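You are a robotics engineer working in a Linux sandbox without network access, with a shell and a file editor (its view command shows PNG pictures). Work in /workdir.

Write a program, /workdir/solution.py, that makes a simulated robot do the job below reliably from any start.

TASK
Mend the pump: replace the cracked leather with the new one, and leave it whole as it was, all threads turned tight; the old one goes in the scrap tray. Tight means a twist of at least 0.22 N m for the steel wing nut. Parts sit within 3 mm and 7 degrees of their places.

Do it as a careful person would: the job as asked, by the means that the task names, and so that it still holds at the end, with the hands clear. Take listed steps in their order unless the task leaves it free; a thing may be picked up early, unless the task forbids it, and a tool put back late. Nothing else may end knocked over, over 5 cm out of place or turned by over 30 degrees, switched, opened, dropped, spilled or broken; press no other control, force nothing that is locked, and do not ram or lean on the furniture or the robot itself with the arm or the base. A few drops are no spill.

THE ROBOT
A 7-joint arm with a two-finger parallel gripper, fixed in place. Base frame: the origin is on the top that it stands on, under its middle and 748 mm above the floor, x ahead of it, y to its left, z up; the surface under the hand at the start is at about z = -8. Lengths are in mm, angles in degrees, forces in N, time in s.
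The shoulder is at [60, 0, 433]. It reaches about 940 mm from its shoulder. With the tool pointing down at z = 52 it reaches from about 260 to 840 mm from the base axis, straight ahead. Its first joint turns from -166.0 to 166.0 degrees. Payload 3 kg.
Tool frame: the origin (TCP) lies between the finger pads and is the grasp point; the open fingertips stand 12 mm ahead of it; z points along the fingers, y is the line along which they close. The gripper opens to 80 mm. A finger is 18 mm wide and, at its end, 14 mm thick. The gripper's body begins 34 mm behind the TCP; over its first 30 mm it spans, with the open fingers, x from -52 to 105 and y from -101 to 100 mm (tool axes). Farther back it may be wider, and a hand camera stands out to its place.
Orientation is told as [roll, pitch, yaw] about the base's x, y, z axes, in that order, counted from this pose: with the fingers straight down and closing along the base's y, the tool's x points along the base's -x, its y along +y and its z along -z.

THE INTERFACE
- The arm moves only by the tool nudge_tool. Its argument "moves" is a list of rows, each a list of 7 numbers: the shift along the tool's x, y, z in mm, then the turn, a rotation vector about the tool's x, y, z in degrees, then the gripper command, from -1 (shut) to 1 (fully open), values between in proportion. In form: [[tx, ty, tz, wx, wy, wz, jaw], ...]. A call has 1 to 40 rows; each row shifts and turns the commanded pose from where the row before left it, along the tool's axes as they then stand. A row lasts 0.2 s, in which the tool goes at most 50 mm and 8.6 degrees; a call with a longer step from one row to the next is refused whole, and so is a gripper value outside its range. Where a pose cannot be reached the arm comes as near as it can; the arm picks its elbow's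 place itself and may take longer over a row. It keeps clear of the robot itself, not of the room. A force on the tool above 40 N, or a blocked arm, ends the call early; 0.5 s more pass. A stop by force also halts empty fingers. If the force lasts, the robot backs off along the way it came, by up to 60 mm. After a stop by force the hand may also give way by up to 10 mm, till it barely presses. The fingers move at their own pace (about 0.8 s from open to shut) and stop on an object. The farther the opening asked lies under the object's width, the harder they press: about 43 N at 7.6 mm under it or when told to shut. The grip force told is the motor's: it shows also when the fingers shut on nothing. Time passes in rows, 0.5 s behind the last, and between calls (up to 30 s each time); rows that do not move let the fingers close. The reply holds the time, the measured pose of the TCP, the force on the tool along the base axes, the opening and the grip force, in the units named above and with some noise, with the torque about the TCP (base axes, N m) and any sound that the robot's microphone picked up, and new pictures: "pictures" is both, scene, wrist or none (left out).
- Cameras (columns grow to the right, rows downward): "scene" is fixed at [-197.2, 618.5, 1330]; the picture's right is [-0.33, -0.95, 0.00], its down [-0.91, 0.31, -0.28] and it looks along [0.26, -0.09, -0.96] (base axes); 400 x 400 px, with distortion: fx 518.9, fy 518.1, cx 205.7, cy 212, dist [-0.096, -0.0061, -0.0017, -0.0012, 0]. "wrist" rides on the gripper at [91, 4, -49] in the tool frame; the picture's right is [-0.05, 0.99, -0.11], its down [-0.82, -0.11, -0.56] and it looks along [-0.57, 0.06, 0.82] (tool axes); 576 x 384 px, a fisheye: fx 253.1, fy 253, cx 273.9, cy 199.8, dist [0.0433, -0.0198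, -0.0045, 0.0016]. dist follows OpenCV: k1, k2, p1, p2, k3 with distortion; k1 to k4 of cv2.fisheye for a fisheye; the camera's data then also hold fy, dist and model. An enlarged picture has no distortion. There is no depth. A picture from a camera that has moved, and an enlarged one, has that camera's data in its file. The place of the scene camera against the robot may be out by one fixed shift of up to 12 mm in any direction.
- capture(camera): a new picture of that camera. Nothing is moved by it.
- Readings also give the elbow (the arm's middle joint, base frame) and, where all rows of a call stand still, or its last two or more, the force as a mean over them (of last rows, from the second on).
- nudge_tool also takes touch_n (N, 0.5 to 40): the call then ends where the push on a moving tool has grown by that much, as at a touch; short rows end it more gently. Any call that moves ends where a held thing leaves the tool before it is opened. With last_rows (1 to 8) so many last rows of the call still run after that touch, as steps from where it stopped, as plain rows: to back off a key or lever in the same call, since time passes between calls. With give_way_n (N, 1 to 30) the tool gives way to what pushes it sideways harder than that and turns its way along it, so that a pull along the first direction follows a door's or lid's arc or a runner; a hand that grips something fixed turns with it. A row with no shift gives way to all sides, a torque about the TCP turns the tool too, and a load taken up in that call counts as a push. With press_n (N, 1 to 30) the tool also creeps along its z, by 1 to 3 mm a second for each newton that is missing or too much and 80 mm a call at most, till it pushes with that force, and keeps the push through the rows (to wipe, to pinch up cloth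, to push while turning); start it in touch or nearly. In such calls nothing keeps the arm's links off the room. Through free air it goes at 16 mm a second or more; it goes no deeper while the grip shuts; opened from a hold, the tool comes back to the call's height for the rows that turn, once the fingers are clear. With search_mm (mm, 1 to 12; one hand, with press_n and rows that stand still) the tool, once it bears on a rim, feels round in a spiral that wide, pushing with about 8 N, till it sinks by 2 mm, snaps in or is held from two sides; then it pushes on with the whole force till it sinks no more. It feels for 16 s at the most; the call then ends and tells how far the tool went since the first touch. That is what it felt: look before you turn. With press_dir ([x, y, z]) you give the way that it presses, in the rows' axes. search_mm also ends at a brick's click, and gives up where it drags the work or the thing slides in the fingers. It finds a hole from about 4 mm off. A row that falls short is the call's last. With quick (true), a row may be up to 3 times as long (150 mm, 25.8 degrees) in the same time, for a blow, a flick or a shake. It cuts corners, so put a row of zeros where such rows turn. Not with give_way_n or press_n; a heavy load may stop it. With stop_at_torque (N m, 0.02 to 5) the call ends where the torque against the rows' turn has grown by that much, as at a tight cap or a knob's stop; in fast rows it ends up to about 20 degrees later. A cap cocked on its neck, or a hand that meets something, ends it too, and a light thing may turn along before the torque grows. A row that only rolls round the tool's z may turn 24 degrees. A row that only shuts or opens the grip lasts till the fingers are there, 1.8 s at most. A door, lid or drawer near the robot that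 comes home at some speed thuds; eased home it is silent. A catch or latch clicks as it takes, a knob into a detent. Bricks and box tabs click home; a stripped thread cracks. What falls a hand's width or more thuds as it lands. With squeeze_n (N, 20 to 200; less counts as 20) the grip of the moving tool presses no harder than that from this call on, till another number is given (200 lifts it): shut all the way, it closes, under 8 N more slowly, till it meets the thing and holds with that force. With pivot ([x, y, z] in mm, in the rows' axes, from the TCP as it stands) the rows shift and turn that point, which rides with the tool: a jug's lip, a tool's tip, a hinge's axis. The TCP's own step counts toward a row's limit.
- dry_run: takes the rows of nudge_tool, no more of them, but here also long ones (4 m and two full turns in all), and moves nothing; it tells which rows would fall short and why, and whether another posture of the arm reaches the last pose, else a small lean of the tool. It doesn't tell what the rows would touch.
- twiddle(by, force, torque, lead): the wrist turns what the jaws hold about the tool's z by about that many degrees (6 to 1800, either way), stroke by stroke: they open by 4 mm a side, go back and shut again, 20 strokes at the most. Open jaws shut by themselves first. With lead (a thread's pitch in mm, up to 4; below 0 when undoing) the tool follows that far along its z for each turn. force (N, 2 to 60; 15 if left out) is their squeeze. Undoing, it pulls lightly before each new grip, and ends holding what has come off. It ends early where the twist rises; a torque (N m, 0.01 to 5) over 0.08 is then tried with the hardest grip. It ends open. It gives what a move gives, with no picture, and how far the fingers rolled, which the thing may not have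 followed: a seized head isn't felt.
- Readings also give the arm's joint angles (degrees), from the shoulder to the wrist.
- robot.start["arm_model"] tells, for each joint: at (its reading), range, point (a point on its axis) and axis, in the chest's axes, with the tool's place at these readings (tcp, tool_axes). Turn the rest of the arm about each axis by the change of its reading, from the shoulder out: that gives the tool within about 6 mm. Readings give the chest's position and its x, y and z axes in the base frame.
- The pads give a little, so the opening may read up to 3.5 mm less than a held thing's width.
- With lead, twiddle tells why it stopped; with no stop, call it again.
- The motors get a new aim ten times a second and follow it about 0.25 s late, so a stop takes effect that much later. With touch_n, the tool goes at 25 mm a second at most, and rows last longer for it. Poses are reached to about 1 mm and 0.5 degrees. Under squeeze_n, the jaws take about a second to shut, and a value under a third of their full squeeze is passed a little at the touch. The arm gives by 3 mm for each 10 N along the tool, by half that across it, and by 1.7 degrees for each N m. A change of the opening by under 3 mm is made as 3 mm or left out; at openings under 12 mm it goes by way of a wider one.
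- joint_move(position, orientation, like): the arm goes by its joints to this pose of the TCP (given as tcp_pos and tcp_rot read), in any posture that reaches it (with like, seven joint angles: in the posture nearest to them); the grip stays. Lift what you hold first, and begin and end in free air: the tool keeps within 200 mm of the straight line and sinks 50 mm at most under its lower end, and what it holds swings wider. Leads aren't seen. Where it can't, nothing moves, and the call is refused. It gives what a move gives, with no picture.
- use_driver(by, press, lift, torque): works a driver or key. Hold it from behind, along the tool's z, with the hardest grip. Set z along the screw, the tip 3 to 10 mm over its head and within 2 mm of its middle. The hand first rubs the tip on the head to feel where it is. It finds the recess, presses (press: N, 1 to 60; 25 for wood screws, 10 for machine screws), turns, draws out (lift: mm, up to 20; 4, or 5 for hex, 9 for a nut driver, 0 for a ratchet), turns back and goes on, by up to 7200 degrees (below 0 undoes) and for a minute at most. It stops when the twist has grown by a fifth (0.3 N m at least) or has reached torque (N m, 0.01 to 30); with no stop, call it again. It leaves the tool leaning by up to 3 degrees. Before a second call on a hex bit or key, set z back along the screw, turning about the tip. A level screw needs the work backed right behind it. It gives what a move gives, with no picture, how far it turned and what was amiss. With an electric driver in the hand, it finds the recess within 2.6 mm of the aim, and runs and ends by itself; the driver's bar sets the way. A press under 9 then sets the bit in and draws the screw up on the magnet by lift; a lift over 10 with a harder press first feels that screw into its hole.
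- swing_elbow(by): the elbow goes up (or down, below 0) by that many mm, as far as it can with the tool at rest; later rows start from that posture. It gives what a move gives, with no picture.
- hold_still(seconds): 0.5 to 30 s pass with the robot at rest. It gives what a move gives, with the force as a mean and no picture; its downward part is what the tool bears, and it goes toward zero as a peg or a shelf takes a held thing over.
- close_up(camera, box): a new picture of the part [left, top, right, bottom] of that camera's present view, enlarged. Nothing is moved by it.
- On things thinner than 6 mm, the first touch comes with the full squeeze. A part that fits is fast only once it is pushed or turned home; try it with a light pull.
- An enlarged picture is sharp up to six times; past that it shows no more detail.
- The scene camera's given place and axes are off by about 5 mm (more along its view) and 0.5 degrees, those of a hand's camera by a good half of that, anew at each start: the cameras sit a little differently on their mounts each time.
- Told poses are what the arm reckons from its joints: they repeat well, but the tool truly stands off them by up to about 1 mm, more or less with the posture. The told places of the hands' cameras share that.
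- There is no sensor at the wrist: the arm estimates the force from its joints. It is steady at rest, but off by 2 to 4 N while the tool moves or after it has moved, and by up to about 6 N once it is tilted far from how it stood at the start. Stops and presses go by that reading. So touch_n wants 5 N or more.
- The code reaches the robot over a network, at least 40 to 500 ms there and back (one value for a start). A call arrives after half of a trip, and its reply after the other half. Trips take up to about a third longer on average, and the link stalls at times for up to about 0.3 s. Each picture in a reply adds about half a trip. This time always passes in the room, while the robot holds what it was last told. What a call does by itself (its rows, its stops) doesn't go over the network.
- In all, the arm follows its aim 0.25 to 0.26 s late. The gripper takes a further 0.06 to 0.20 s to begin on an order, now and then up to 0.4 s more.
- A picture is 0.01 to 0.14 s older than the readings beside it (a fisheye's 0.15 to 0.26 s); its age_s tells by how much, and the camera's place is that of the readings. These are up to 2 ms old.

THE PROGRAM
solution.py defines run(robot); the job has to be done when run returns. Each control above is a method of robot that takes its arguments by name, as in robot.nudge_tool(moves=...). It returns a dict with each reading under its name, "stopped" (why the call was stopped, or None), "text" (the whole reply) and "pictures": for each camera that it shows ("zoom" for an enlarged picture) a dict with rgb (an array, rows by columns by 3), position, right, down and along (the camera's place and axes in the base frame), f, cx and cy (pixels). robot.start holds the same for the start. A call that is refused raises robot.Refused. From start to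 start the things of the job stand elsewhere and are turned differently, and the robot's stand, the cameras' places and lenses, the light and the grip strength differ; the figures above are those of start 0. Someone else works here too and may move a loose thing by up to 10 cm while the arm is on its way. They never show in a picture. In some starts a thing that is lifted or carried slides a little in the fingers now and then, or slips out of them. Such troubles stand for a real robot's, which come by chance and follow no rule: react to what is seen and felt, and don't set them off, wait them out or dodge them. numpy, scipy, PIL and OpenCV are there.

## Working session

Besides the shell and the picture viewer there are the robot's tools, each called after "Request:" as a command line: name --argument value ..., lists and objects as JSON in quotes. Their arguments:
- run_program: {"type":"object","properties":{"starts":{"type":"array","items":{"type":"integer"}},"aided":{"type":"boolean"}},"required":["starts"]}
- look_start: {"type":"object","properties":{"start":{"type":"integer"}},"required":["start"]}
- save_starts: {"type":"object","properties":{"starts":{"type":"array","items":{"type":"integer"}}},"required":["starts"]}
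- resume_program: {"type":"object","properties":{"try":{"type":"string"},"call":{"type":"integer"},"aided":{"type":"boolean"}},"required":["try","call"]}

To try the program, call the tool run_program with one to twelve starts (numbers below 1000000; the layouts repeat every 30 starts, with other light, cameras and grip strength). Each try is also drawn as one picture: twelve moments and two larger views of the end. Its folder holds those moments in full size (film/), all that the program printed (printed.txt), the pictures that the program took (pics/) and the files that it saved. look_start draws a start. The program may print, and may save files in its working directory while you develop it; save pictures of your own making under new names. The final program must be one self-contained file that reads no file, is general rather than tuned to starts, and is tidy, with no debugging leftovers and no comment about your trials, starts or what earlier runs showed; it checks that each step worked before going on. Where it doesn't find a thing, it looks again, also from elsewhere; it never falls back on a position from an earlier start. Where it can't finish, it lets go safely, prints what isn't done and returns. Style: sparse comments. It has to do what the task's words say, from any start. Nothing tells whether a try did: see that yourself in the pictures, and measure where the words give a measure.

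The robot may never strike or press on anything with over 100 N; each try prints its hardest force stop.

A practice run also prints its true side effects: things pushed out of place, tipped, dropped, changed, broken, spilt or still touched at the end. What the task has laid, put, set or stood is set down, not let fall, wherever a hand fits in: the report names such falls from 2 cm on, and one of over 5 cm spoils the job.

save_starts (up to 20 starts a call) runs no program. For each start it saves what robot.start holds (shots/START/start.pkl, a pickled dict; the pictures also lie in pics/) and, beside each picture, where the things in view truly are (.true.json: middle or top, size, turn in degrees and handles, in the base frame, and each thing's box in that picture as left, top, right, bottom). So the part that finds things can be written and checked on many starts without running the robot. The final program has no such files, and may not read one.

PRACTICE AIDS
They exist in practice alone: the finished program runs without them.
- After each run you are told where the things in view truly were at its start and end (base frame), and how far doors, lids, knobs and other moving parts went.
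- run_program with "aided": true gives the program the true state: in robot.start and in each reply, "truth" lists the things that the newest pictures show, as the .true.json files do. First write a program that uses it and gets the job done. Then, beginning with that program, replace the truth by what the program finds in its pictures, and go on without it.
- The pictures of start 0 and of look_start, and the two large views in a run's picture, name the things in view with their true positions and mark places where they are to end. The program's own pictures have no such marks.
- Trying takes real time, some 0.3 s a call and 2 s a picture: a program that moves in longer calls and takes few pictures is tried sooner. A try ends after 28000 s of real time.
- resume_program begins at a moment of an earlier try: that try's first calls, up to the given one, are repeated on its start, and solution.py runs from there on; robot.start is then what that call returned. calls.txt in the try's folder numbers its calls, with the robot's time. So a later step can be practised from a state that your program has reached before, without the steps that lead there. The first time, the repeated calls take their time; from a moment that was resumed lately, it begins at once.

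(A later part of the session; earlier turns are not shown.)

```bash
cd /workdir && wc -l src/*.py && cat src/10_head.py src/20_shape.py src/30_parts.py
```

```text
   86 src/10_head.py
  137 src/20_shape.py
   93 src/30_parts.py
  108 src/40_view.py
  170 src/50_fit.py
  157 src/60_arm.py
   51 src/70_eyes.py
   88 src/75_bench.py
  317 src/80_worker.py
  293 src/90_job.py
 1500 total
"""Replaces the leather of a hand pump: takes the pump apart, swaps the leather and builds it up again."""
import contextlib
import functools
import itertools

import cv2
import numpy as np
from scipy.ndimage import maximum_filter1d, uniform_filter1d
from scipy.optimize import least_squares
from scipy.spatial.transform import Rotation

UP = np.array([0.0, 0.0, 1.0])
CELL = 5.0


def wrap(angle, period=360.0):
    return (angle + period / 2) % period - period / 2


def turn(vector):
    return Rotation.from_rotvec(vector, degrees=True).as_matrix()


def turn_of(matrix):
    return Rotation.from_matrix(matrix).as_rotvec(degrees=True)


def rz(angle):
    c, s = np.cos(np.radians(angle)), np.sin(np.radians(angle))
    return np.array([[c, -s, 0.0], [s, c, 0.0], [0.0, 0.0, 1.0]])


def unit(v):
    return v / (np.linalg.norm(v, axis=-1, keepdims=True) + 1e-12)


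def norm(v):
    return float(np.linalg.norm(v))


def heading(v):
    return float(np.degrees(np.arctan2(v[1], v[0])))


def upright(R):
    """The orientation tipped the shortest way until its z points up."""
    axis = np.cross(R[:, 2], UP) + 1e-6 * R[:, 0]
    return turn(unit(axis) * np.degrees(np.arccos(np.clip(R[2, 2], -1, 1)))) @ R


def at_height(p, z):
    return np.array([p[0], p[1], z], float)


class Pose:
    """Place, orientation and scale of a thing."""

    def __init__(self, p, R=None, s=1.0):
        self.p = np.array(p, float)
        self.R = np.eye(3) if R is None else R
        self.s = s

    def __call__(self, points):
        return self.s * np.asarray(points, float) @ self.R.T + self.p

    def __matmul__(self, other):
        return Pose(self(other.p), self.R @ other.R, self.s * other.s)

    def inverse(self):
        return Pose(-self.R.T @ self.p / self.s, self.R.T, 1 / self.s)

    def moved(self, shift=(0, 0, 0), spin=(0, 0, 0), grow=0.0):
        return Pose(self.p + shift, turn(spin) @ self.R, self.s * (1 + grow))

    @property
    def yaw(self):
        return heading(self.R[:, 0])

    @property
    def tilt(self):
        return float(np.degrees(np.arccos(np.clip(self.R[2, 2], -1, 1))))


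ORIGIN = Pose([0, 0, 0])


# ---------------------------------------------------------------- shapes

class Solid:
    """A convex body lofted through rings of corners, with points along its edges."""

    def __init__(self, rings, spacing=3.0, cavities=(), drawn=True):
        v = np.array(rings, float)
        beside = np.roll(v, -1, 1)
        self.middle = v.mean((0, 1))
        self.radius = np.linalg.norm(v - self.middle, axis=2).max()
        self.corners = v.reshape(-1, 3)
        self.cavities = cavities
        walls = unit(np.cross(beside[1:] - v[:-1], v[1:] - beside[:-1]))
        walls *= np.sign(np.sum(walls * (v[:-1] - self.middle), 2))[..., None]
        caps = unit(np.cross(v, beside).sum(1))[[0, -1]]
        caps *= np.sign(np.sum(caps * (v[[0, -1], 0] - self.middle), 1))[:, None]
        self.normals = np.vstack([walls.reshape(-1, 3), caps])
        self.offsets = np.sum(self.normals * np.vstack([v[:-1].reshape(-1, 3), v[[0, -1], 0]]), 1)
        self._loft = v, beside, walls, caps, spacing
        self.edges = [self.edge_points(1), *[cavity.edge_points(-1) for cavity in cavities]] if drawn else []

    def edge_points(self, side):
        """Rows of place, direction and the normals of the two faces that meet there."""
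        v, beside, walls, caps, spacing = self._loft
        walls = side * walls
        ends = np.broadcast_to(caps[:, None], (2, v.shape[1], 3))
        faces = np.concatenate([ends[:1], walls, ends[1:]])
        around = np.stack([v, beside, faces[:-1], faces[1:]], 2).reshape(-1, 4, 3)
        along = np.stack([v[:-1], v[1:], walls, np.roll(walls, 1, 1)], 2).transpose(1, 0, 2, 3).reshape(-1, 4, 3)
        edges = np.vstack([around, along])
        length = np.linalg.norm(edges[:, 1] - edges[:, 0], axis=1)
        total = np.cumsum(length)
        marks = np.arange(0.47 * spacing, total[-1], spacing)
        index = np.searchsorted(total, marks)
        share = 1 - (total[index] - marks) / length[index]
        points = edges[index]
        run = points[:, 1] - points[:, 0]
        points[:, 0] += share[:, None] * run
        points[:, 1] = unit(run)
        return points

    def span(self, points, ways, inset):
        slope = ways @ self.normals.T
        slope[np.abs(slope) < 1e-9] = 1e-9
        t = (self.offsets - inset - points @ self.normals.T) / slope
        return np.where(slope < 0, t, 0).max(1).clip(0), np.where(slope > 0, t, 1e6).min(1)

    def hides(self, points, ways, inset=0.15):
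        to_middle = self.middle - points
        ahead = np.sum(to_middle * ways, 1).clip(0)
        near = np.flatnonzero(np.sum(to_middle ** 2, 1) - ahead ** 2 < (self.radius - min(inset, 0)) ** 2)
        hidden = np.zeros(len(points), bool)
        if len(near):
            enter, leave = self.span(points[near], ways[near], inset)
            depth = leave - enter
            for cavity in self.cavities:
                a, b = cavity.span(points[near], ways[near], -abs(inset) - 0.05)
                depth -= (np.minimum(b, leave) - np.maximum(a, enter)).clip(0)
            hidden[near] = depth > 0.02
        return hidden


class Shape:
    def __init__(self, *solids):
        self.solids = solids
        edges = np.vstack([e for solid in solids for e in solid.edges] or [np.zeros((0, 4, 3))])
        self.points, self.ways, self.face_a, self.face_b = edges.transpose(1, 0, 2)
        self.crease = np.sum(self.face_a * self.face_b, 1) < 0.83
        self.corners = np.vstack([solid.corners for solid in solids])
        self.middle = (self.corners.min(0) + self.corners.max(0)) / 2
        self.radius = np.linalg.norm(self.corners - self.middle, axis=1).max()
        probes = np.vstack([self.corners, *[solid.edge_points(1)[:, 0] for solid in solids]])
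        self.probes = probes[np.unique(probes // np.clip(self.radius / 12, 4, 15), axis=0, return_index=True)[1]]

    def hides(self, pose, points, eye, inset=0.15):
        back = pose.inverse()
        points = back(points)
        ways = unit(back(eye) - points)
        hidden = np.zeros(len(points), bool)
        for solid in self.solids:
            hidden |= solid.hides(points, ways, inset)
        return hidden

    def distance(self, pose, points, least):
        """A lower bound of how near the points come to the shape, if that is nearer than least."""
        points = pose.inverse()(points)
        for solid in self.solids:
            near = points[np.linalg.norm(points - solid.middle, axis=1) < solid.radius + least / pose.s]
            if len(near):
                least = min(least, pose.s * (near @ solid.normals.T - solid.offsets).max(1).min())
        return least

    def visible(self, pose, eye, others=(), most=100000):
        """Indices of the edge points that show from the eye: outlines and creases."""
        sight = unit(pose.inverse()(eye) - self.points)
        a, b = np.sum(sight * self.face_a, 1), np.sum(sight * self.face_b, 1)
        index = np.flatnonzero(((a > 0) != (b > 0)) | (self.crease & (np.minimum(a, b) > 0.12)))
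        if len(index) > most:
            index = index[np.linspace(0, len(index) - 1, most).astype(int)]
        index = index[~self.hides(pose, pose(self.points[index]), eye)]
        for shape, place in others:
            index = index[~shape.hides(place, pose(self.points[index]), eye)]
        return index


def lathe(profile, centre=(0, 0), sides=40, squash=1.0, **options):
    a = np.arange(sides) * 2 * np.pi / sides
    rings = [np.stack([centre[0] + r * np.cos(a), centre[1] + squash * r * np.sin(a), np.full(sides, z)], 1)
             for r, z in profile]
    return Solid(rings, **options)


def box_ring(x, y, z):
    return [(x[0], y[0], z), (x[1], y[0], z), (x[1], y[1], z), (x[0], y[1], z)]


def block(x, y, z, **options):
    return Solid([box_ring(x, y, level) for level in z], **options)


def rod(start, end, radius, **options):
    """A round bar in the plane x = 0, between two (y, z) points."""
    start, end = np.array([0, *start], float), np.array([0, *end], float)
    across = np.cross(unit(end - start), [1, 0, 0])
    a = np.arange(16)[:, None] * np.pi / 8
    ring = radius * (np.cos(a) * [1, 0, 0] + np.sin(a) * across)
    return Solid([start + ring, end + ring], **options)


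def rounded_ring(half_x, half_y, radius, z):
    ring = []
    for quarter, (sx, sy) in enumerate([(1, 1), (-1, 1), (-1, -1), (1, -1)]):
        for a in np.radians(90 * quarter + np.linspace(0, 90, 5)):
            ring.append((sx * (half_x - radius) + radius * np.cos(a), sy * (half_y - radius) + radius * np.sin(a), z))
    return ring


# ---------------------------------------------------------------- the things
# Nominal sizes; the real ones are measured as a scale. Each part has its origin under its axis.

SLAB_TOP, SOCKET_TOP, STUD_X, STUD_TOP, PLATE_BOTTOM, NUT_SPAN = 26.2, 49.8, 58.0, 147.3, 14.0, 41.6
LEATHER_SEAT, BARREL_SEAT, HEAD_SEAT, NUT_SEAT, KNOB_TOP = 40.0, 44.0, 110.0, 134.4, 188.0


def foot_solids():
    rim = [(5.6 * (1 - np.sin(a)), 5.6 * (1 - np.cos(a))) for a in np.radians([10, 30, 60, 90])]
    rim += [(inset, SLAB_TOP - z) for inset, z in rim[::-1]]
    socket = lathe([(25.5, LEATHER_SEAT), (25.5, 47.9)])
    chamfer = lathe([(25.5, 47.9), (27.6, SOCKET_TOP)])
    solids = [Solid([rounded_ring(90 - inset, 60 - inset, 5.6 - inset, z) for inset, z in rim], 4),
              lathe([(34, SLAB_TOP), (34, SOCKET_TOP)], sides=28, cavities=(socket, chamfer)),
              rod((50, 14.3), (87.9, 14.3), 9.4)]
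    for x in (-STUD_X, STUD_X):
        solids.append(lathe([(3.83, SLAB_TOP), (3.83, STUD_TOP - 0.85), (3, STUD_TOP)], (x, 0), 16, spacing=2))
        solids.append(lathe([(8.9, SLAB_TOP), (8.9, 33)], (x, 0), 6))
    return solids


def barrel_solids(z=0.0):
    return [lathe([(25, z), (25, z + 80)], spacing=2, cavities=[lathe([(22.6, z), (22.6, z + 80)], spacing=2)])]


def head_solids(z=0.0):
    holes = [lathe([(4.9, z + 14), (4.9, z + 23.5)], (x, 0), 16, spacing=1) for x in (-STUD_X, STUD_X)]
    spout = [(-15, z + 33.8), (-42.3, z + 33.9), (-52, z + 28.9), (-57.9, z + 17.3)]
    return [block((-74, 74), (-26.9, 26.9), (z + 14, z + 23.5), spacing=2, cavities=holes),
            lathe([(18.55, z), (20, z + 4), (20, z + 14)], sides=28),
            lathe([(23.1, z + 23.5), (23.1, z + 39.8), (5.55, z + 52)], sides=28),
            lathe([(4, z + 50), (4, z + 60)], sides=12),
            lathe([(10.4, z + 57.9), (14, z + 61.1), (14, z + 73.9), (9.95, z + 78)], sides=28, spacing=2),
            *[rod(a, b, 6.55) for a, b in zip(spout, spout[1:])]]


def nut_solids():
    wing = [(7, 2.2), (13.8, 4.2), (20.9, 13.1), (20.7, 22), (12.4, 22), (7, 11.6)]
    hole = lathe([(4.35, 0), (4.35, 11.6)], sides=20, spacing=1)
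    return [lathe([(9.04, 0), (9.04, 11.6)], sides=28, spacing=1, cavities=[hole]),
            *[Solid([[(side * r, y, z) for r, z in wing] for y in (-1.87, 1.87)], 1) for side in (-1, 1)]]


def leather_solids(squash=1.0):
    return [lathe([(23.5, 0), (25, 4)], squash=squash, spacing=2),
            lathe([(9, 4), (9, 20.4), (7.4, 22)], sides=28, squash=squash, spacing=1.2)]


def tray_shape(half_x, half_y):
    def rings(*levels):
        return [rounded_ring(half_x - inset, half_y - inset, 13 - inset, z) for inset, z in levels]

    return Shape(Solid(rings((3, 0), (0.5, 4), (0, 28)), cavities=[Solid(rings((12, 4), (6, 6.5), (3.5, 11), (3, 28)))]))


@functools.lru_cache(None)
def finger_shape(opening):
    solids = []
    for side in (-1, 1):
        y = side * (opening / 2 + np.array([(0, 9.45), (9.45, 14.45), (8.05, 15.6), (16.5, 24.4), (13, 26.5)]))
        solids += [block((-8.5, 8.5), y[0], (-5.75, 9.85), spacing=1),
                   block((-8.5, 8.5), y[1], (-5.75, 9.85), spacing=1),
                   Solid([box_ring((-8.85, 8.85), y[2], -5.75), box_ring((-10.4, 10.4), y[3], -21)], 1.5),
                   block((-10.7, 10.7), y[4], (-38, -20), drawn=False)]
    return Shape(*solids)


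def wrist_shape(camera):
    """The hand with its camera and the arm's last link."""
    housing = Solid([camera(box_ring((-20, 20), (-16.5, 16.5), z)) for z in (-36, 0)])
    return Shape(*HAND.solids, housing, block((20, 100), (-18, 18), (-115, -65)), lathe([(46, -105), (46, -260)], sides=12))


FOOT = Shape(*foot_solids())
BARREL = Shape(*barrel_solids())
HEAD = Shape(*head_solids())
NUT = Shape(*nut_solids())
PUMP = Shape(*foot_solids(), *barrel_solids(BARREL_SEAT), *head_solids(HEAD_SEAT))
LEATHER = Shape(*leather_solids())
PINCHED_LEATHER = Shape(*leather_solids(0.89))
WEIGHT = Shape(LEATHER.solids[1])
PIPES = Shape(FOOT.solids[2], *PUMP.solids[-3:])
TRAY = tray_shape(65.5, 55.5)
LEAFLET = Shape(Solid([box_ring((-210, 210), (-96, -93), 1), box_ring((-210, 210), (40, 43), 264)], 8),
                Solid([box_ring((-150, 150), (-92, 97), 0), box_ring((-150, 150), (42, 45), 255)], drawn=False))
HAND = Shape(Solid([box_ring((-19, 19), (-100, 100), -34), box_ring((-31, 31), (-102, 102), -100)], 14),
             block((-52, -20), (-20, 20), (-85, -45), spacing=14))
WRIST_SWING = Shape(lathe([(110, -150), (150, -180), (150, -250)], sides=20))
STAND = Shape(block((-200, 146), (-130, 218), (66, 100), drawn=False),
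              lathe([(95, 100), (95, 520)], (45, 0), 12, drawn=False),
              lathe([(38, 100), (38, 900)], (-160, 180), 12, drawn=False))
```

```bash
cd /workdir && cat src/60_arm.py src/75_bench.py
```

```text
# ---------------------------------------------------------------- the arm

class Trouble(Exception):
    """A step did not work."""


def hand_axes(yaw, lean=0.0):
    """Fingers down, the camera looking toward yaw; a lean takes the camera's side down."""
    return rz(yaw) @ turn([0, -lean, 0]) @ np.diag([-1.0, 1.0, -1.0])


def hand_yaw(pose):
    return heading(pose.R[:, 1]) - 90


def between(a, b, share):
    return Pose(a.p + share * (b.p - a.p), a.R @ turn(share * turn_of(a.R.T @ b.R)))


class Arm:
    def __init__(self, robot):
        self.robot = robot
        self.reading = robot.start
        self.model = {key: np.array(value, float) for key, value in robot.start["arm_model"].items()}
        self.chest = np.array(robot.start["chest position"], float)
        self.shoulder = self.chest + self.model["point"][0]
        self.mid_twist = self.model["range"][6].mean()
        self.aim = self.pose
        self.jaw = 1.0

    @property
    def pose(self):
        turned = Rotation.from_euler("xyz", self.reading["tcp_rot"], degrees=True).as_matrix()
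        return Pose(self.reading["tcp_pos"], turned @ hand_axes(0))

    @property
    def opening(self):
        return self.reading["opening"]

    def bearing(self, point):
        return heading(point - self.shoulder)

    def radius(self, point):
        return norm((point - self.shoulder)[:2])

    def wrist_twist(self, pose):
        """How far the last joint is from the middle of its range, with the elbow up."""
        return wrap(self.bearing(pose.p) - hand_yaw(pose) - self.mid_twist)

    def forward(self, angles):
        """The joints' places and the tool's pose at these angles."""
        link, joints = Pose(self.chest), []
        for point, axis, change in zip(self.model["point"], self.model["axis"], angles - self.model["at"]):
            joints.append(link(point))
            R = turn(axis * change)
            link = link @ Pose(point - R @ point, R)
        return joints, link @ Pose(self.model["tcp"], self.model["tool_axes"].T)

    def elbow_swing(self, joints):
        return (joints[3] - self.shoulder) @ unit(np.cross(UP, joints[5] - self.shoulder))

    def raise_elbow(self):
        """With the tool in free air, brings the elbow back into the arm's upright plane."""
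        if abs(self.elbow_swing(self.forward(np.array(self.reading["joint angles"]))[0])) < 30:
            return
        goal = self.aim

        def misfit(angles):
            joints, tool = self.forward(angles)
            return np.r_[tool.p - goal.p, 4 * turn_of(tool.R @ goal.R.T),
                         0.2 * self.elbow_swing(joints), 0.05 * angles[2]]

        low, high = self.model["range"].T
        guess = [self.bearing(goal.p), 10, 0, 130, 0, 40, self.wrist_twist(goal) + self.mid_twist]
        angles = least_squares(misfit, np.clip(guess, low + 5, high - 5), bounds=(low + 4, high - 4), max_nfev=40).x
        try:
            self.reading = self.robot.joint_move(position=goal.p.tolist(), orientation=self.reading["tcp_rot"],
                                                 like=angles.tolist())
        except self.robot.Refused:
            return
        self.aim = self.pose

    def sweep(self, goal):
        """Poses from here to the goal: round the robot's column, and turning the way that the wrist can."""
        def polar(pose):
            return np.array([self.bearing(pose.p), self.radius(pose.p), pose.p[2], self.wrist_twist(pose)])

        start, end = np.r_[polar(self.aim), 0], np.r_[polar(goal), 1]
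        stops = [start, end]
        if abs(end[0] - start[0]) > 8 or abs(end[3] - start[3]) > 25:
            stops[1:1] = [np.r_[stop[0], max(stop[1], 340), stop[2:]] for stop in stops]
        leans = [Pose(pose.p, rz(-hand_yaw(pose)) @ pose.R) for pose in (self.aim, goal)]
        tipping = norm(turn_of(leans[0].R.T @ leans[1].R))
        poses = [self.aim]
        for a, b in zip(stops, stops[1:]):
            swing, out, rise, twist, share = b - a
            length = norm([np.radians(swing) * max(a[1], b[1]), out, rise])
            count = int(np.ceil(max(length / 35, np.hypot(swing - twist, share * tipping) / 8.3)))
            for bearing, radius, z, twist, share in np.linspace(a, b, count + 1)[1:]:
                R = rz(bearing - twist - self.mid_twist) @ between(*leans, share).R
                poses.append(Pose(at_height(self.shoulder + rz(bearing) @ [radius, 0, 0], z), R))
        return poses

    def rows_through(self, poses, step, spin):
        rows, here = [], self.aim
        for goal in poses:
            start = here
            count = int(np.ceil(max(1, norm(goal.p - start.p) / step, norm(turn_of(start.R.T @ goal.R)) / spin)))
            for i in range(count):
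                there = between(start, goal, (i + 1) / count)
                row = np.r_[here.R.T @ (there.p - here.p), turn_of(here.R.T @ there.R), self.jaw]
                rows.append(row.round(5).tolist())
                here = there
        return rows

    def reaches(self, poses):
        try:
            rows = self.rows_through(poses[::-1][::1 + len(poses) // 36][::-1], 1000, 90)
            return "would fall short" not in self.robot.dry_run(moves=rows)["text"]
        except self.robot.Refused:
            return False

    def run_rows(self, rows, **options):
        """Runs rows and keeps track of the commanded pose; False if something stopped them."""
        start = self.aim
        self.reading = self.robot.nudge_tool(moves=rows, **options)
        for row in rows:
            self.aim = self.aim @ Pose(row[:3], turn(row[3:6]))
        here = self.pose
        if self.reading["stopped"] and "row's line" in self.reading["text"] and norm(self.aim.p - start.p) > 0.1:
            way = unit(self.aim.p - start.p)
            self.aim = Pose(start.p + way * ((here.p - start.p) @ way), self.aim.R)
        elif self.reading["stopped"] or "press_n" in options or "give_way_n" in options:
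            self.aim = here
        far = norm(here.p - self.aim.p) > 1.6 or norm(turn_of(here.R @ self.aim.R.T)) > 0.9
        self.aim = between(self.aim, here, 1.0 if far else 0.3)
        return not self.reading["stopped"]

    def move(self, *poses, step=45.0, spin=8.4, **options):
        rows = self.rows_through(poses, step, spin)
        return all(self.run_rows(rows[i:i + 40], **options) for i in range(0, len(rows), 40))

    def roll(self, angle, spin=23.5, **options):
        """Turns the upright hand counter-clockwise, as seen from above."""
        count = int(abs(angle) / spin) + 1
        rows = [[0, 0, 0, 0, 0, -float(angle) / count, self.jaw]] * count
        return all(self.run_rows(rows[i:i + 40], **options) for i in range(0, count, 40))

    def feel_round(self):
        """Presses down lightly and feels in a spiral for the way in."""
        self.run_rows([[0, 0, 0, 0, 0, 0, self.jaw]] * 5, press_n=5, search_mm=3.5)

    def set_jaws(self, width, **options):
        self.jaw = float(np.clip(width / 40 - 1, -1, 1))
        return self.run_rows([[0, 0, 0, 0, 0, 0, self.jaw]], **options)


# ---------------------------------------------------------------- what stands where

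class Thing:
    """sharp: the share of its edges that pictures show; pinch, width: where the pads take it and how wide it is
    there; period: the turn after which it looks the same, 0 if round; lies: how far it is tipped when fallen over."""

    def __init__(self, name, shape, sharp, pinch=0.0, width=0.0, period=360, lies=()):
        self.name, self.shape, self.sharp = name, shape, sharp
        self.pinch, self.width, self.period, self.lies = pinch, width, period, lies
        self.carrier = self.offset = None

    @property
    def pose(self):
        return self.carrier.pose @ self.offset if self.carrier else self.offset

    @property
    def middle(self):
        return self.pose(self.shape.middle)

    def set(self, pose, carrier=None):
        self.carrier, self.offset = carrier, carrier.pose.inverse() @ pose if carrier else pose

    def handle(self, pose):
        """The point to pinch and the width there; a fallen nut is taken across its wings."""
        pinch, width = (14, NUT_SPAN) if self.shape is NUT and pose.tilt > 45 else (self.pinch, self.width)
        return pose([0, 0, pinch]), width * pose.s

    def resting(self, place, R):
        """The pose in which it has its middle over that place and touches down at that height."""
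        pose = Pose([0, 0, 0], R, self.pose.s)
        return pose.moved(place - at_height(pose(self.shape.middle), pose(self.shape.corners)[:, 2].min()))


class Bench:
    def __init__(self):
        self.foot = Thing("pump's foot", FOOT, 0.5)
        self.barrel = Thing("barrel", BARREL, 0.67, 66, 50, 0, (90,))
        self.head = Thing("pump's head", HEAD, 0.62, 63, 28, 360, (-104, -57, 20, 75))
        self.nuts = [Thing(f"{which} wing nut", NUT, 0.75, 8, 18, 180, (90, 125)) for which in ("first", "second")]
        self.old, self.new = (Thing(f"{which} leather", LEATHER, 0.72, 17, 18, 0, (15, 30, 134, 180))
                              for which in ("cracked", "new"))
        self.tray = Thing("scrap tray", TRAY, 0.32, period=180)
        self.leaflet = Thing("leaflet", LEAFLET, 0.55)
        self.things = [self.foot, self.barrel, self.head, *self.nuts, self.old, self.new, self.tray, self.leaflet]
        self.seats = {self.old: Pose([0, 0, LEATHER_SEAT]), self.new: Pose([0, 0, LEATHER_SEAT]),
                      self.barrel: Pose([0, 0, BARREL_SEAT]), self.head: Pose([0, 0, HEAD_SEAT]),
                      self.nuts[0]: Pose([STUD_X, 0, NUT_SEAT]), self.nuts[1]: Pose([-STUD_X, 0, NUT_SEAT])}
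        self.table = None

    @property
    def level(self):
        return self.foot.pose.p[2] if self.foot.pose else 0.0

    def seat(self, thing):
        return self.foot.pose @ self.seats[thing]

    def depth(self, thing):
        """How far a part goes into the socket or over the studs."""
        mouth = {HEAD: STUD_TOP - PLATE_BOTTOM, NUT: STUD_TOP}.get(thing.shape, SOCKET_TOP)
        return (mouth - self.seats[thing].p[2]) * self.foot.pose.s

    def is_in_pump(self, thing, pose):
        if thing not in self.seats:
            return False
        shift = pose.p - self.seat(thing).p
        return norm(shift[:2]) < 3 and -4 < shift[2] < self.depth(thing) and pose.tilt < 8

    def around(self, *left_out):
        return [(thing.shape, thing.pose) for thing in self.things if thing.pose and thing not in left_out]

    def clearance(self, shape, pose, others, enough):
        """How far a shape keeps from the table and the others, up to enough."""
        probes = pose(shape.probes)
        least = min(enough, probes[:, 2].min() - self.level)
        for other, place in others:
            if norm(pose(shape.middle) - place(other.middle)) < pose.s * shape.radius + place.s * other.radius + least:
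                least = shape.distance(pose, place(other.probes), other.distance(place, probes, least))
        return least

    def free_spots(self, thing):
        """Places of bare table with room for a thing, those in front of the pump first."""
        room = thing.shape.radius + 10
        spots = self.table.points[::3, ::3][self.table.room[::3, ::3] >= np.clip(room, 45, 60)]
        for shape, pose in self.around(self.leaflet, thing):
            spots = spots[np.linalg.norm((spots - pose(shape.middle))[:, :2], axis=1) > 0.85 * (room + shape.radius) + 8]
        return spots[np.argsort(np.linalg.norm(spots - self.foot.pose([-40, -150, 0]), axis=1))]
```

```bash
cd /workdir && cat src/80_worker.py
```

```text
# ---------------------------------------------------------------- getting about and looking

class Lost(Trouble):
    def __init__(self, thing):
        super().__init__(f"the {thing.name} is not where it should be")
        self.thing = thing


class Looker:
    MARGIN, CEILING = 15.0, 420.0
    KNOWN, FOUND = 0.55, 0.72  # how much of a thing's usual support confirms it, and finds it anew

    def __init__(self, robot):
        self.arm = Arm(robot)
        self.eyes = Eyes(robot, self.arm)
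        self.bench = Bench()
        self.wrist = wrist_shape(self.eyes.bracket)
        self.load = None

    def lifted_clear(self, tool):
        """This pose, raised until the hand and its load are well clear of all things."""
        others = self.bench.around(self.load)
        bodies = [(finger_shape(round(self.arm.opening)), ORIGIN), (self.wrist, ORIGIN)]
        if self.load:
            bodies.insert(0, (self.load.shape, self.load.offset))
        while tool.p[2] < self.CEILING and any(
                self.bench.clearance(shape, tool @ offset, others, self.MARGIN) < self.MARGIN for shape, offset in bodies):
            tool = tool.moved(10 * UP)
        return tool

    def hover(self, tool):
        """The pose from which the hand goes straight to this one."""
        return self.lifted_clear(tool @ Pose([0, 0, -45]))

    def route(self, goal):
        way = self.arm.sweep(goal)
        z = np.array([self.lifted_clear(pose).p[2] for pose in way])
        z = np.maximum(z, maximum_filter1d(z * (z > [pose.p[2] for pose in way]), 3))
        z = np.minimum(np.maximum.accumulate(z), np.maximum.accumulate(z[::-1])[::-1])
        return [*[Pose(at_height(pose.p, height), pose.R) for pose, height in zip(way, z)], goal]

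    def can_go(self, goal, *onward):
        return self.arm.reaches([*self.route(goal), *onward])

    def go(self, goal):
        if not self.arm.move(*self.route(goal), step=50):
            raise Trouble("the hand was stopped on its way")
        if norm(self.arm.pose.p - goal.p) > 6:
            raise Trouble("the arm does not reach")

    def rise(self):
        """Goes up into free air and straightens the arm."""
        out = (self.arm.aim.p - self.arm.shoulder) * [1, 1, 0]
        place = self.arm.shoulder + unit(out) * np.clip(norm(out), 380, 640)
        self.go(Pose(at_height(place, self.bench.level + 310), hand_axes(hand_yaw(self.arm.aim))))
        self.arm.raise_elbow()

    def visit(self, point, distance, turned=0.0):
        """Brings the camera before a point, the hand turned from now by about that much either way."""
        goals = []
        for (lean, slant), change in itertools.product(((0, 18), (5, 35), (25, 35)), range(-150, 181, 30)):
            goal = self.eyes.vantage(point, hand_yaw(self.arm.aim) + change, distance, slant, lean)
            if abs(self.arm.wrist_twist(goal)) < 150 and self.arm.radius(goal.p) > 265:
                goals.append((abs(abs(change) - turned) + lean + slant, goal))
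        for _, goal in sorted(goals, key=lambda pair: pair[0]):
            goal = self.lifted_clear(goal)
            if self.can_go(goal):
                return self.go(goal)
        raise Trouble("the arm finds no place to look from")

    def picture(self, points=None, margin=0.0):
        view = self.eyes.wrist(points, margin)
        view.blockers.append((STAND, ORIGIN))
        if self.load:
            view.blockers.append((self.load.shape, self.load.pose))
        return view

    def look(self, thing, reach=8.0):
        return self.picture(thing.pose(thing.shape.probes), reach + 4)

    def look_twice(self, *things):
        """For each thing two pictures, with the hand turned in between: the camera's errors then cancel."""
        first = [self.look(thing) for thing in things]
        self.go(self.lifted_clear(self.arm.aim.moved(spin=UP * np.copysign(150, self.arm.wrist_twist(self.arm.aim)))))
        return [[view, self.look(thing)] for view, thing in zip(first, things)]

    def measure(self, thing, views, reach=8.0, turns=(-6, 0, 6), rise=0.0):
        """The pose of a thing that is within reach of where it is thought to be."""
        slack = max(0.9, reach / 30, thing.shape.radius / 90)
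        spin = 5 if thing.period or thing.pose.tilt > 8 else 0
        poses = [thing.pose.moved(spin=UP * angle) for angle in (turns if spin else (0,))]
        guess = locate(views, thing.shape, poses, grid_of(reach, 1.1 * slack, rise), slack,
                       [reach / 3, reach / 3, rise / 2, 0, 0, spin, 0], self.bench.around(thing, self.load))
        if guess.support < self.KNOWN * thing.sharp:
            raise Lost(thing)
        return guess.pose

    def confirm(self, thing, views=None, **options):
        thing.set(self.measure(thing, views or [self.look(thing)], **options), thing.carrier)

    def examine(self, thing, place):
        """Looks from two sides whether the thing stands or lies about that place; gives its pose or None."""
        shape, views = thing.shape, []
        for turned in (0, 120):
            self.visit(place + shape.middle * UP, 190 + shape.radius, turned)
            views.append(self.picture([place + shape.middle * UP], 55 + shape.radius))
        slack = max(2.2, shape.radius / 30)
        shifts, others = grid_of(55, 1.1 * slack, 5, 4.5), self.bench.around(thing, self.load)
        for twin in (pose for other, pose in others if other is shape):
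            shifts = shifts[np.linalg.norm(place + shifts - twin.p, axis=1) > 20]
        step = np.degrees(2.4 * slack / shape.radius)
        standing = [rz(yaw) for yaw in np.arange(0, thing.period or 1, step)]
        fallen = [rz(yaw) @ turn([tilt, 0, 0]) for tilt in thing.lies for yaw in np.arange(0, 360, step)]
        guesses = []
        for turns, tip in ((standing, 0), (fallen, 6)):
            if turns and not any(guess.support > 0.9 * thing.sharp for guess in guesses):
                guesses.append(locate(views, shape, [thing.resting(place, R) for R in turns], shifts, slack,
                                      [5, 5, 4, tip, tip, 8, 0], others, tries=4))
        best = max(guesses, key=lambda guess: guess.support)
        return best.pose if best.support > self.FOUND * thing.sharp else None

    def seek(self, thing):
        """Looks for a lost thing: at what stands out on the table, where it was, and on the tray and the pump."""
        bench, views = self.bench, []
        last = at_height(thing.pose.p, bench.level)
        for turned in (0, 120, 120):
            self.visit(last, 340, turned)
            views.append(self.picture())
            views[-1].blockers += [(other.shape, other.pose) for other in bench.things if thing not in (other, other.carrier)]
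        table = TableMap(views, last)
        places = [p + 4 * UP for p in table.things(1.7 * thing.shape.radius)
                  if norm(p - last) < 320 and bench.table.covers(p)][:3]
        ledges = [bench.foot.pose([x, y, SLAB_TOP]) for x in (-50, 50) for y in (-30, 30)] + [bench.tray.pose([0, 0, 4])]
        ledges += [bench.seat(part).p for part in (bench.new, bench.head, *bench.nuts)]
        places += sorted(ledges, key=lambda p: norm((p - last)[:2]))
        for place in [thing.pose.p, *places] if thing.carrier else [*places[:3], thing.pose.p, *places[3:]]:
            pose = self.examine(thing, place)
            if pose:
                return thing.set(pose, bench.foot if bench.is_in_pump(thing, pose) else None)
        raise Lost(thing)


# ---------------------------------------------------------------- taking and putting

class Handler(Looker):
    # How far the hand leans and how it is shifted, from the plainest hold to the one for the tightest corner.
    HOLDS = [(0, (0, 0, 0)), (0, (0, 0, 2.5)), (0, (0, 0, 5)), (12, (0, 0, -0.5)), (22, (0, 0, -1)),
             (30, (0, 0, -1.5)), (31, (-3, 0, -2)), (33, (-5, 0, -2))]
    FALLEN_HOLDS = [(lean, (0, 0, up)) for lean in (-48, -40, 26, -26, 14, -14, 0) for up in (0, 2, 4, 6)]

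    def __init__(self, robot):
        super().__init__(robot)
        self.gape = 40.0

    def grasps(self, thing, pose, target, lean=0, shift=(0, 0, 0)):
        """Tool poses that take the thing at that pose and leave room to put it at the target, the roomiest first."""
        others, (point, width), rated = self.bench.around(thing), thing.handle(pose), []
        yaws = pose.yaw + np.arange(0, 360, 180 if thing.shape is NUT else 6)
        if 8 < pose.tilt < 172:
            yaws = heading(pose.R[:, 2]) + np.array([0, 180] if lean == 0 else [180 * (lean > 0)])
        for yaw in yaws:
            R = hand_axes(yaw, lean)
            tool = Pose(point + rz(yaw) @ shift - 6 * R[:, 2], R)
            ends = [tool, target @ pose.inverse() @ tool] if target else [tool]
            twist = max(abs(self.arm.wrist_twist(end)) for end in ends)
            body = [self.bench.clearance(self.wrist, end, others, 25) for end in ends]
            tips = min(self.bench.clearance(finger_shape(round(width + 11)), end, others, 8) for end in ends)
            stand = STAND.distance(ORIGIN, tool(self.wrist.probes), 30)
            if twist < 155 and min(body) > 2 and tips > 0.5 and stand > -6:
                change = abs(self.arm.wrist_twist(tool) - self.arm.wrist_twist(self.arm.aim))
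                rated.append((min(*body, 14) + sum(body) / 20 + tips + stand / 2 - (twist + change) / 150, tool))
        return [tool for _, tool in sorted(rated, key=lambda pair: -pair[0])]

    def plan_grasp(self, thing, target=None):
        """The tool's pose against the thing, or None; the hand may lean if the thing is only to be moved aside."""
        holds = self.HOLDS[:1] if target else self.HOLDS
        if thing.pose.tilt > 8:
            holds = [hold for hold in self.FALLEN_HOLDS if abs(hold[0]) < thing.pose.tilt + 6 and not target]
        for lean, shift in holds:
            for tool in self.grasps(thing, thing.pose, target, lean, shift)[:4]:
                if self.can_go(self.hover(tool), tool):
                    return thing.pose.inverse() @ tool
        return None

    def take(self, thing, grasp=None):
        grasp = grasp or self.plan_grasp(thing)
        if not grasp:
            raise Trouble(f"the hand cannot get at the {thing.name}")
        self.gape = thing.handle(thing.pose)[1] + 11
        self.arm.set_jaws(self.gape)
        self.go(self.hover(thing.pose @ grasp))
        self.confirm(thing)
        tool = thing.pose @ grasp
        self.arm.move(tool.moved(tool.R[:, 2] * (self.arm.aim.p[2] - tool.p[2]) / tool.R[2, 2]))
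        if not self.arm.move(tool, touch_n=8) and norm(self.arm.pose.p - tool.p) > 2.5:
            self.arm.move(self.hover(tool))
            raise Trouble(f"the hand does not get down to the {thing.name}")
        self.arm.set_jaws(0, squeeze_n=60)
        if not -17 < self.arm.opening - self.gape < -7:
            self.draw_back()
            raise Trouble(f"the fingers miss the {thing.name}")
        self.load = thing
        thing.set(thing.pose, self.arm)

    def draw_back(self):
        self.arm.set_jaws(self.gape)
        self.arm.move(self.arm.aim @ Pose([0, 0, -20]), self.hover(self.arm.aim), step=15)

    def let_go(self, height, carrier=None):
        """Opens and draws back; the load is taken to stand upright at that height."""
        thing, pose, self.load = self.load, self.load.pose, None
        thing.set(Pose(at_height(pose.p, height), upright(pose.R), pose.s), carrier)
        self.draw_back()

    def feel_load(self):
        thing = self.load
        if thing and self.arm.opening < 2:
            self.let_go(self.bench.level)
            raise Lost(thing)

    def see_load(self):
        """Measures how the load sits in the fingers: straight in the pads' grooves, unless it shows otherwise."""
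        self.feel_load()
        thing = self.load
        view = self.eyes.wrist(thing.pose(thing.shape.probes), 20)
        shape = PINCHED_LEATHER if thing.shape is LEATHER else thing.shape
        facing = Pose([0, 0, 0], rz(0 if thing.period else heading(thing.offset.R[1]) - 90))
        held, spin = thing.offset @ facing, 5 if thing.period else 0

        def best(offsets, sideways, spread):
            shifts = np.array(list(itertools.product(sideways, (0,), range(-3, 10)))) @ view.tool.R.T
            return locate([view], shape, [view.tool @ offset for offset in offsets], shifts, 0.9, spread,
                          self.bench.around(thing), view.tool)

        guess = best([Pose([0, 0, 0], turn([0, tip, 0])) @ held for tip in range(-18, 19, 6)], range(-6, 7),
                     [1.5, 0.5, 1.5, 0.5, 4, spin, 0])
        if held.tilt > 170:
            straight = best([Pose(held.p * UP, rz(held.yaw + angle) @ turn([180, 0, 0]), held.s)
                             for angle in range(-5 * spin, 5 * spin + 1, 5)], (0,), [0.02, 0.1, 2, 0, 0, spin, 0])
            guess = guess if guess.support > straight.support + 0.1 else straight
        if guess.support > self.KNOWN * thing.sharp:
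            thing.offset = view.tool.inverse() @ guess.pose @ facing.inverse()
        return guess.support > self.KNOWN * thing.sharp

    def tool_for(self, target):
        return target @ self.load.offset.inverse()

    def lower(self, target, slow=8.0):
        """Lowers the load until it bears; gives how far over the target that is."""
        tool = self.tool_for(target)
        if self.arm.aim.p[2] < tool.p[2] + slow + 2 or self.arm.move(tool.moved(slow * UP), touch_n=8):
            self.arm.move(tool.moved(-6 * UP), step=1.2, touch_n=6)
        self.feel_load()
        return self.arm.pose.p[2] - tool.p[2]

    def lift(self, height, pull):
        """Draws the load back along the fingers; False if something holds it against two such pulls."""
        goal = self.arm.aim @ Pose([0, 0, -height])
        for force in (pull, pull + 1):
            free = self.arm.move(goal, step=pull / 6, touch_n=force)
            self.feel_load()
            if free:
                return True
        return False

    def set_down(self, target):
        thing = self.load
        self.go(self.tool_for(target).moved(30 * UP))
        self.see_load()
        target = thing.resting(at_height(target(thing.shape.middle), target(thing.shape.corners)[:, 2].min()),
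                               target.R if self.arm.aim.tilt > 170 else thing.pose.R)
        self.arm.move(self.tool_for(target).moved(20 * UP))
        if abs(self.lower(target)) > 5:
            self.arm.move(self.arm.aim.moved(25 * UP))
            raise Trouble(f"the {thing.name} does not come to rest")
        self.let_go(target(thing.shape.corners)[:, 2].min())
        self.confirm(thing, [self.look(thing, 30)], reach=8 + target.tilt / 2)

    def park(self):
        """Stands the load where it can be fetched from; as upright as a leaning hand gets it clear of the table."""
        thing, bench = self.load, self.bench
        others = [(STAND, ORIGIN), *bench.around(thing)]
        tips = [turn(tip * thing.offset.R[1]) for tip in sorted(range(-120, 121, 3), key=abs)]
        tip = next(tip for tip in tips if self.tool_for(thing.resting(0 * UP, tip))(self.wrist.probes)[:, 2].min() > 5)
        for spot, change in itertools.product(bench.free_spots(thing)[:400], (0, 90, -90)):
            R = rz(self.arm.bearing(spot) - self.arm.bearing(thing.pose.p) + change) @ upright(thing.pose.R)
            target = thing.resting(spot, R @ tip)
            tool = self.tool_for(target)
            if (340 < self.arm.radius(spot) < 690 and abs(self.arm.wrist_twist(tool)) < 158
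                    and (change == 0 or tool.tilt < 170)
                    and min(bench.clearance(shape, tool, others, 12) for shape in (self.wrist, WRIST_SWING)) > 4.9
                    and (thing is not bench.new or len(self.grasps(thing, thing.resting(spot, R), bench.seat(thing))) > 5)
                    and self.can_go(tool)):
                return self.set_down(target)
        raise Trouble(f"there is no room for the {thing.name}")

    def insert(self, rest=0.0):
        """Puts the load into the pump, where it comes to rest that high over its seat."""
        thing, bench = self.load, self.bench
        for _ in range(3):
            self.go(self.hover(self.tool_for(bench.seat(thing))))
            foot = self.measure(bench.foot, [self.look(bench.foot)], turns=(-2, 0, 2))
            if norm(foot.p - bench.foot.pose.p) > 2.5 or abs(wrap(foot.yaw - bench.foot.pose.yaw)) > 1.5:
                bench.foot.set(foot)
            if not self.see_load() or thing.offset.tilt < 173:
                raise Trouble(f"the {thing.name} has shifted in the fingers")
            mouth, home = self.tool_for(bench.seat(thing).moved((bench.depth(thing) + 5) * UP)), bench.seat(thing).moved(rest * UP)
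            self.arm.move(Pose(at_height(mouth.p, self.arm.aim.p[2]), mouth.R))
            if self.lower(home, bench.depth(thing) - rest + 4) > 1.5:
                self.arm.feel_round()
                self.feel_load()
            if -4 < thing.pose.p[2] - home.p[2] < 1.5:
                return self.let_go(home.p[2], bench.foot)
            self.arm.move(self.hover(self.arm.aim), step=5, touch_n=15)
        raise Trouble(f"the {thing.name} does not go into its place")
```

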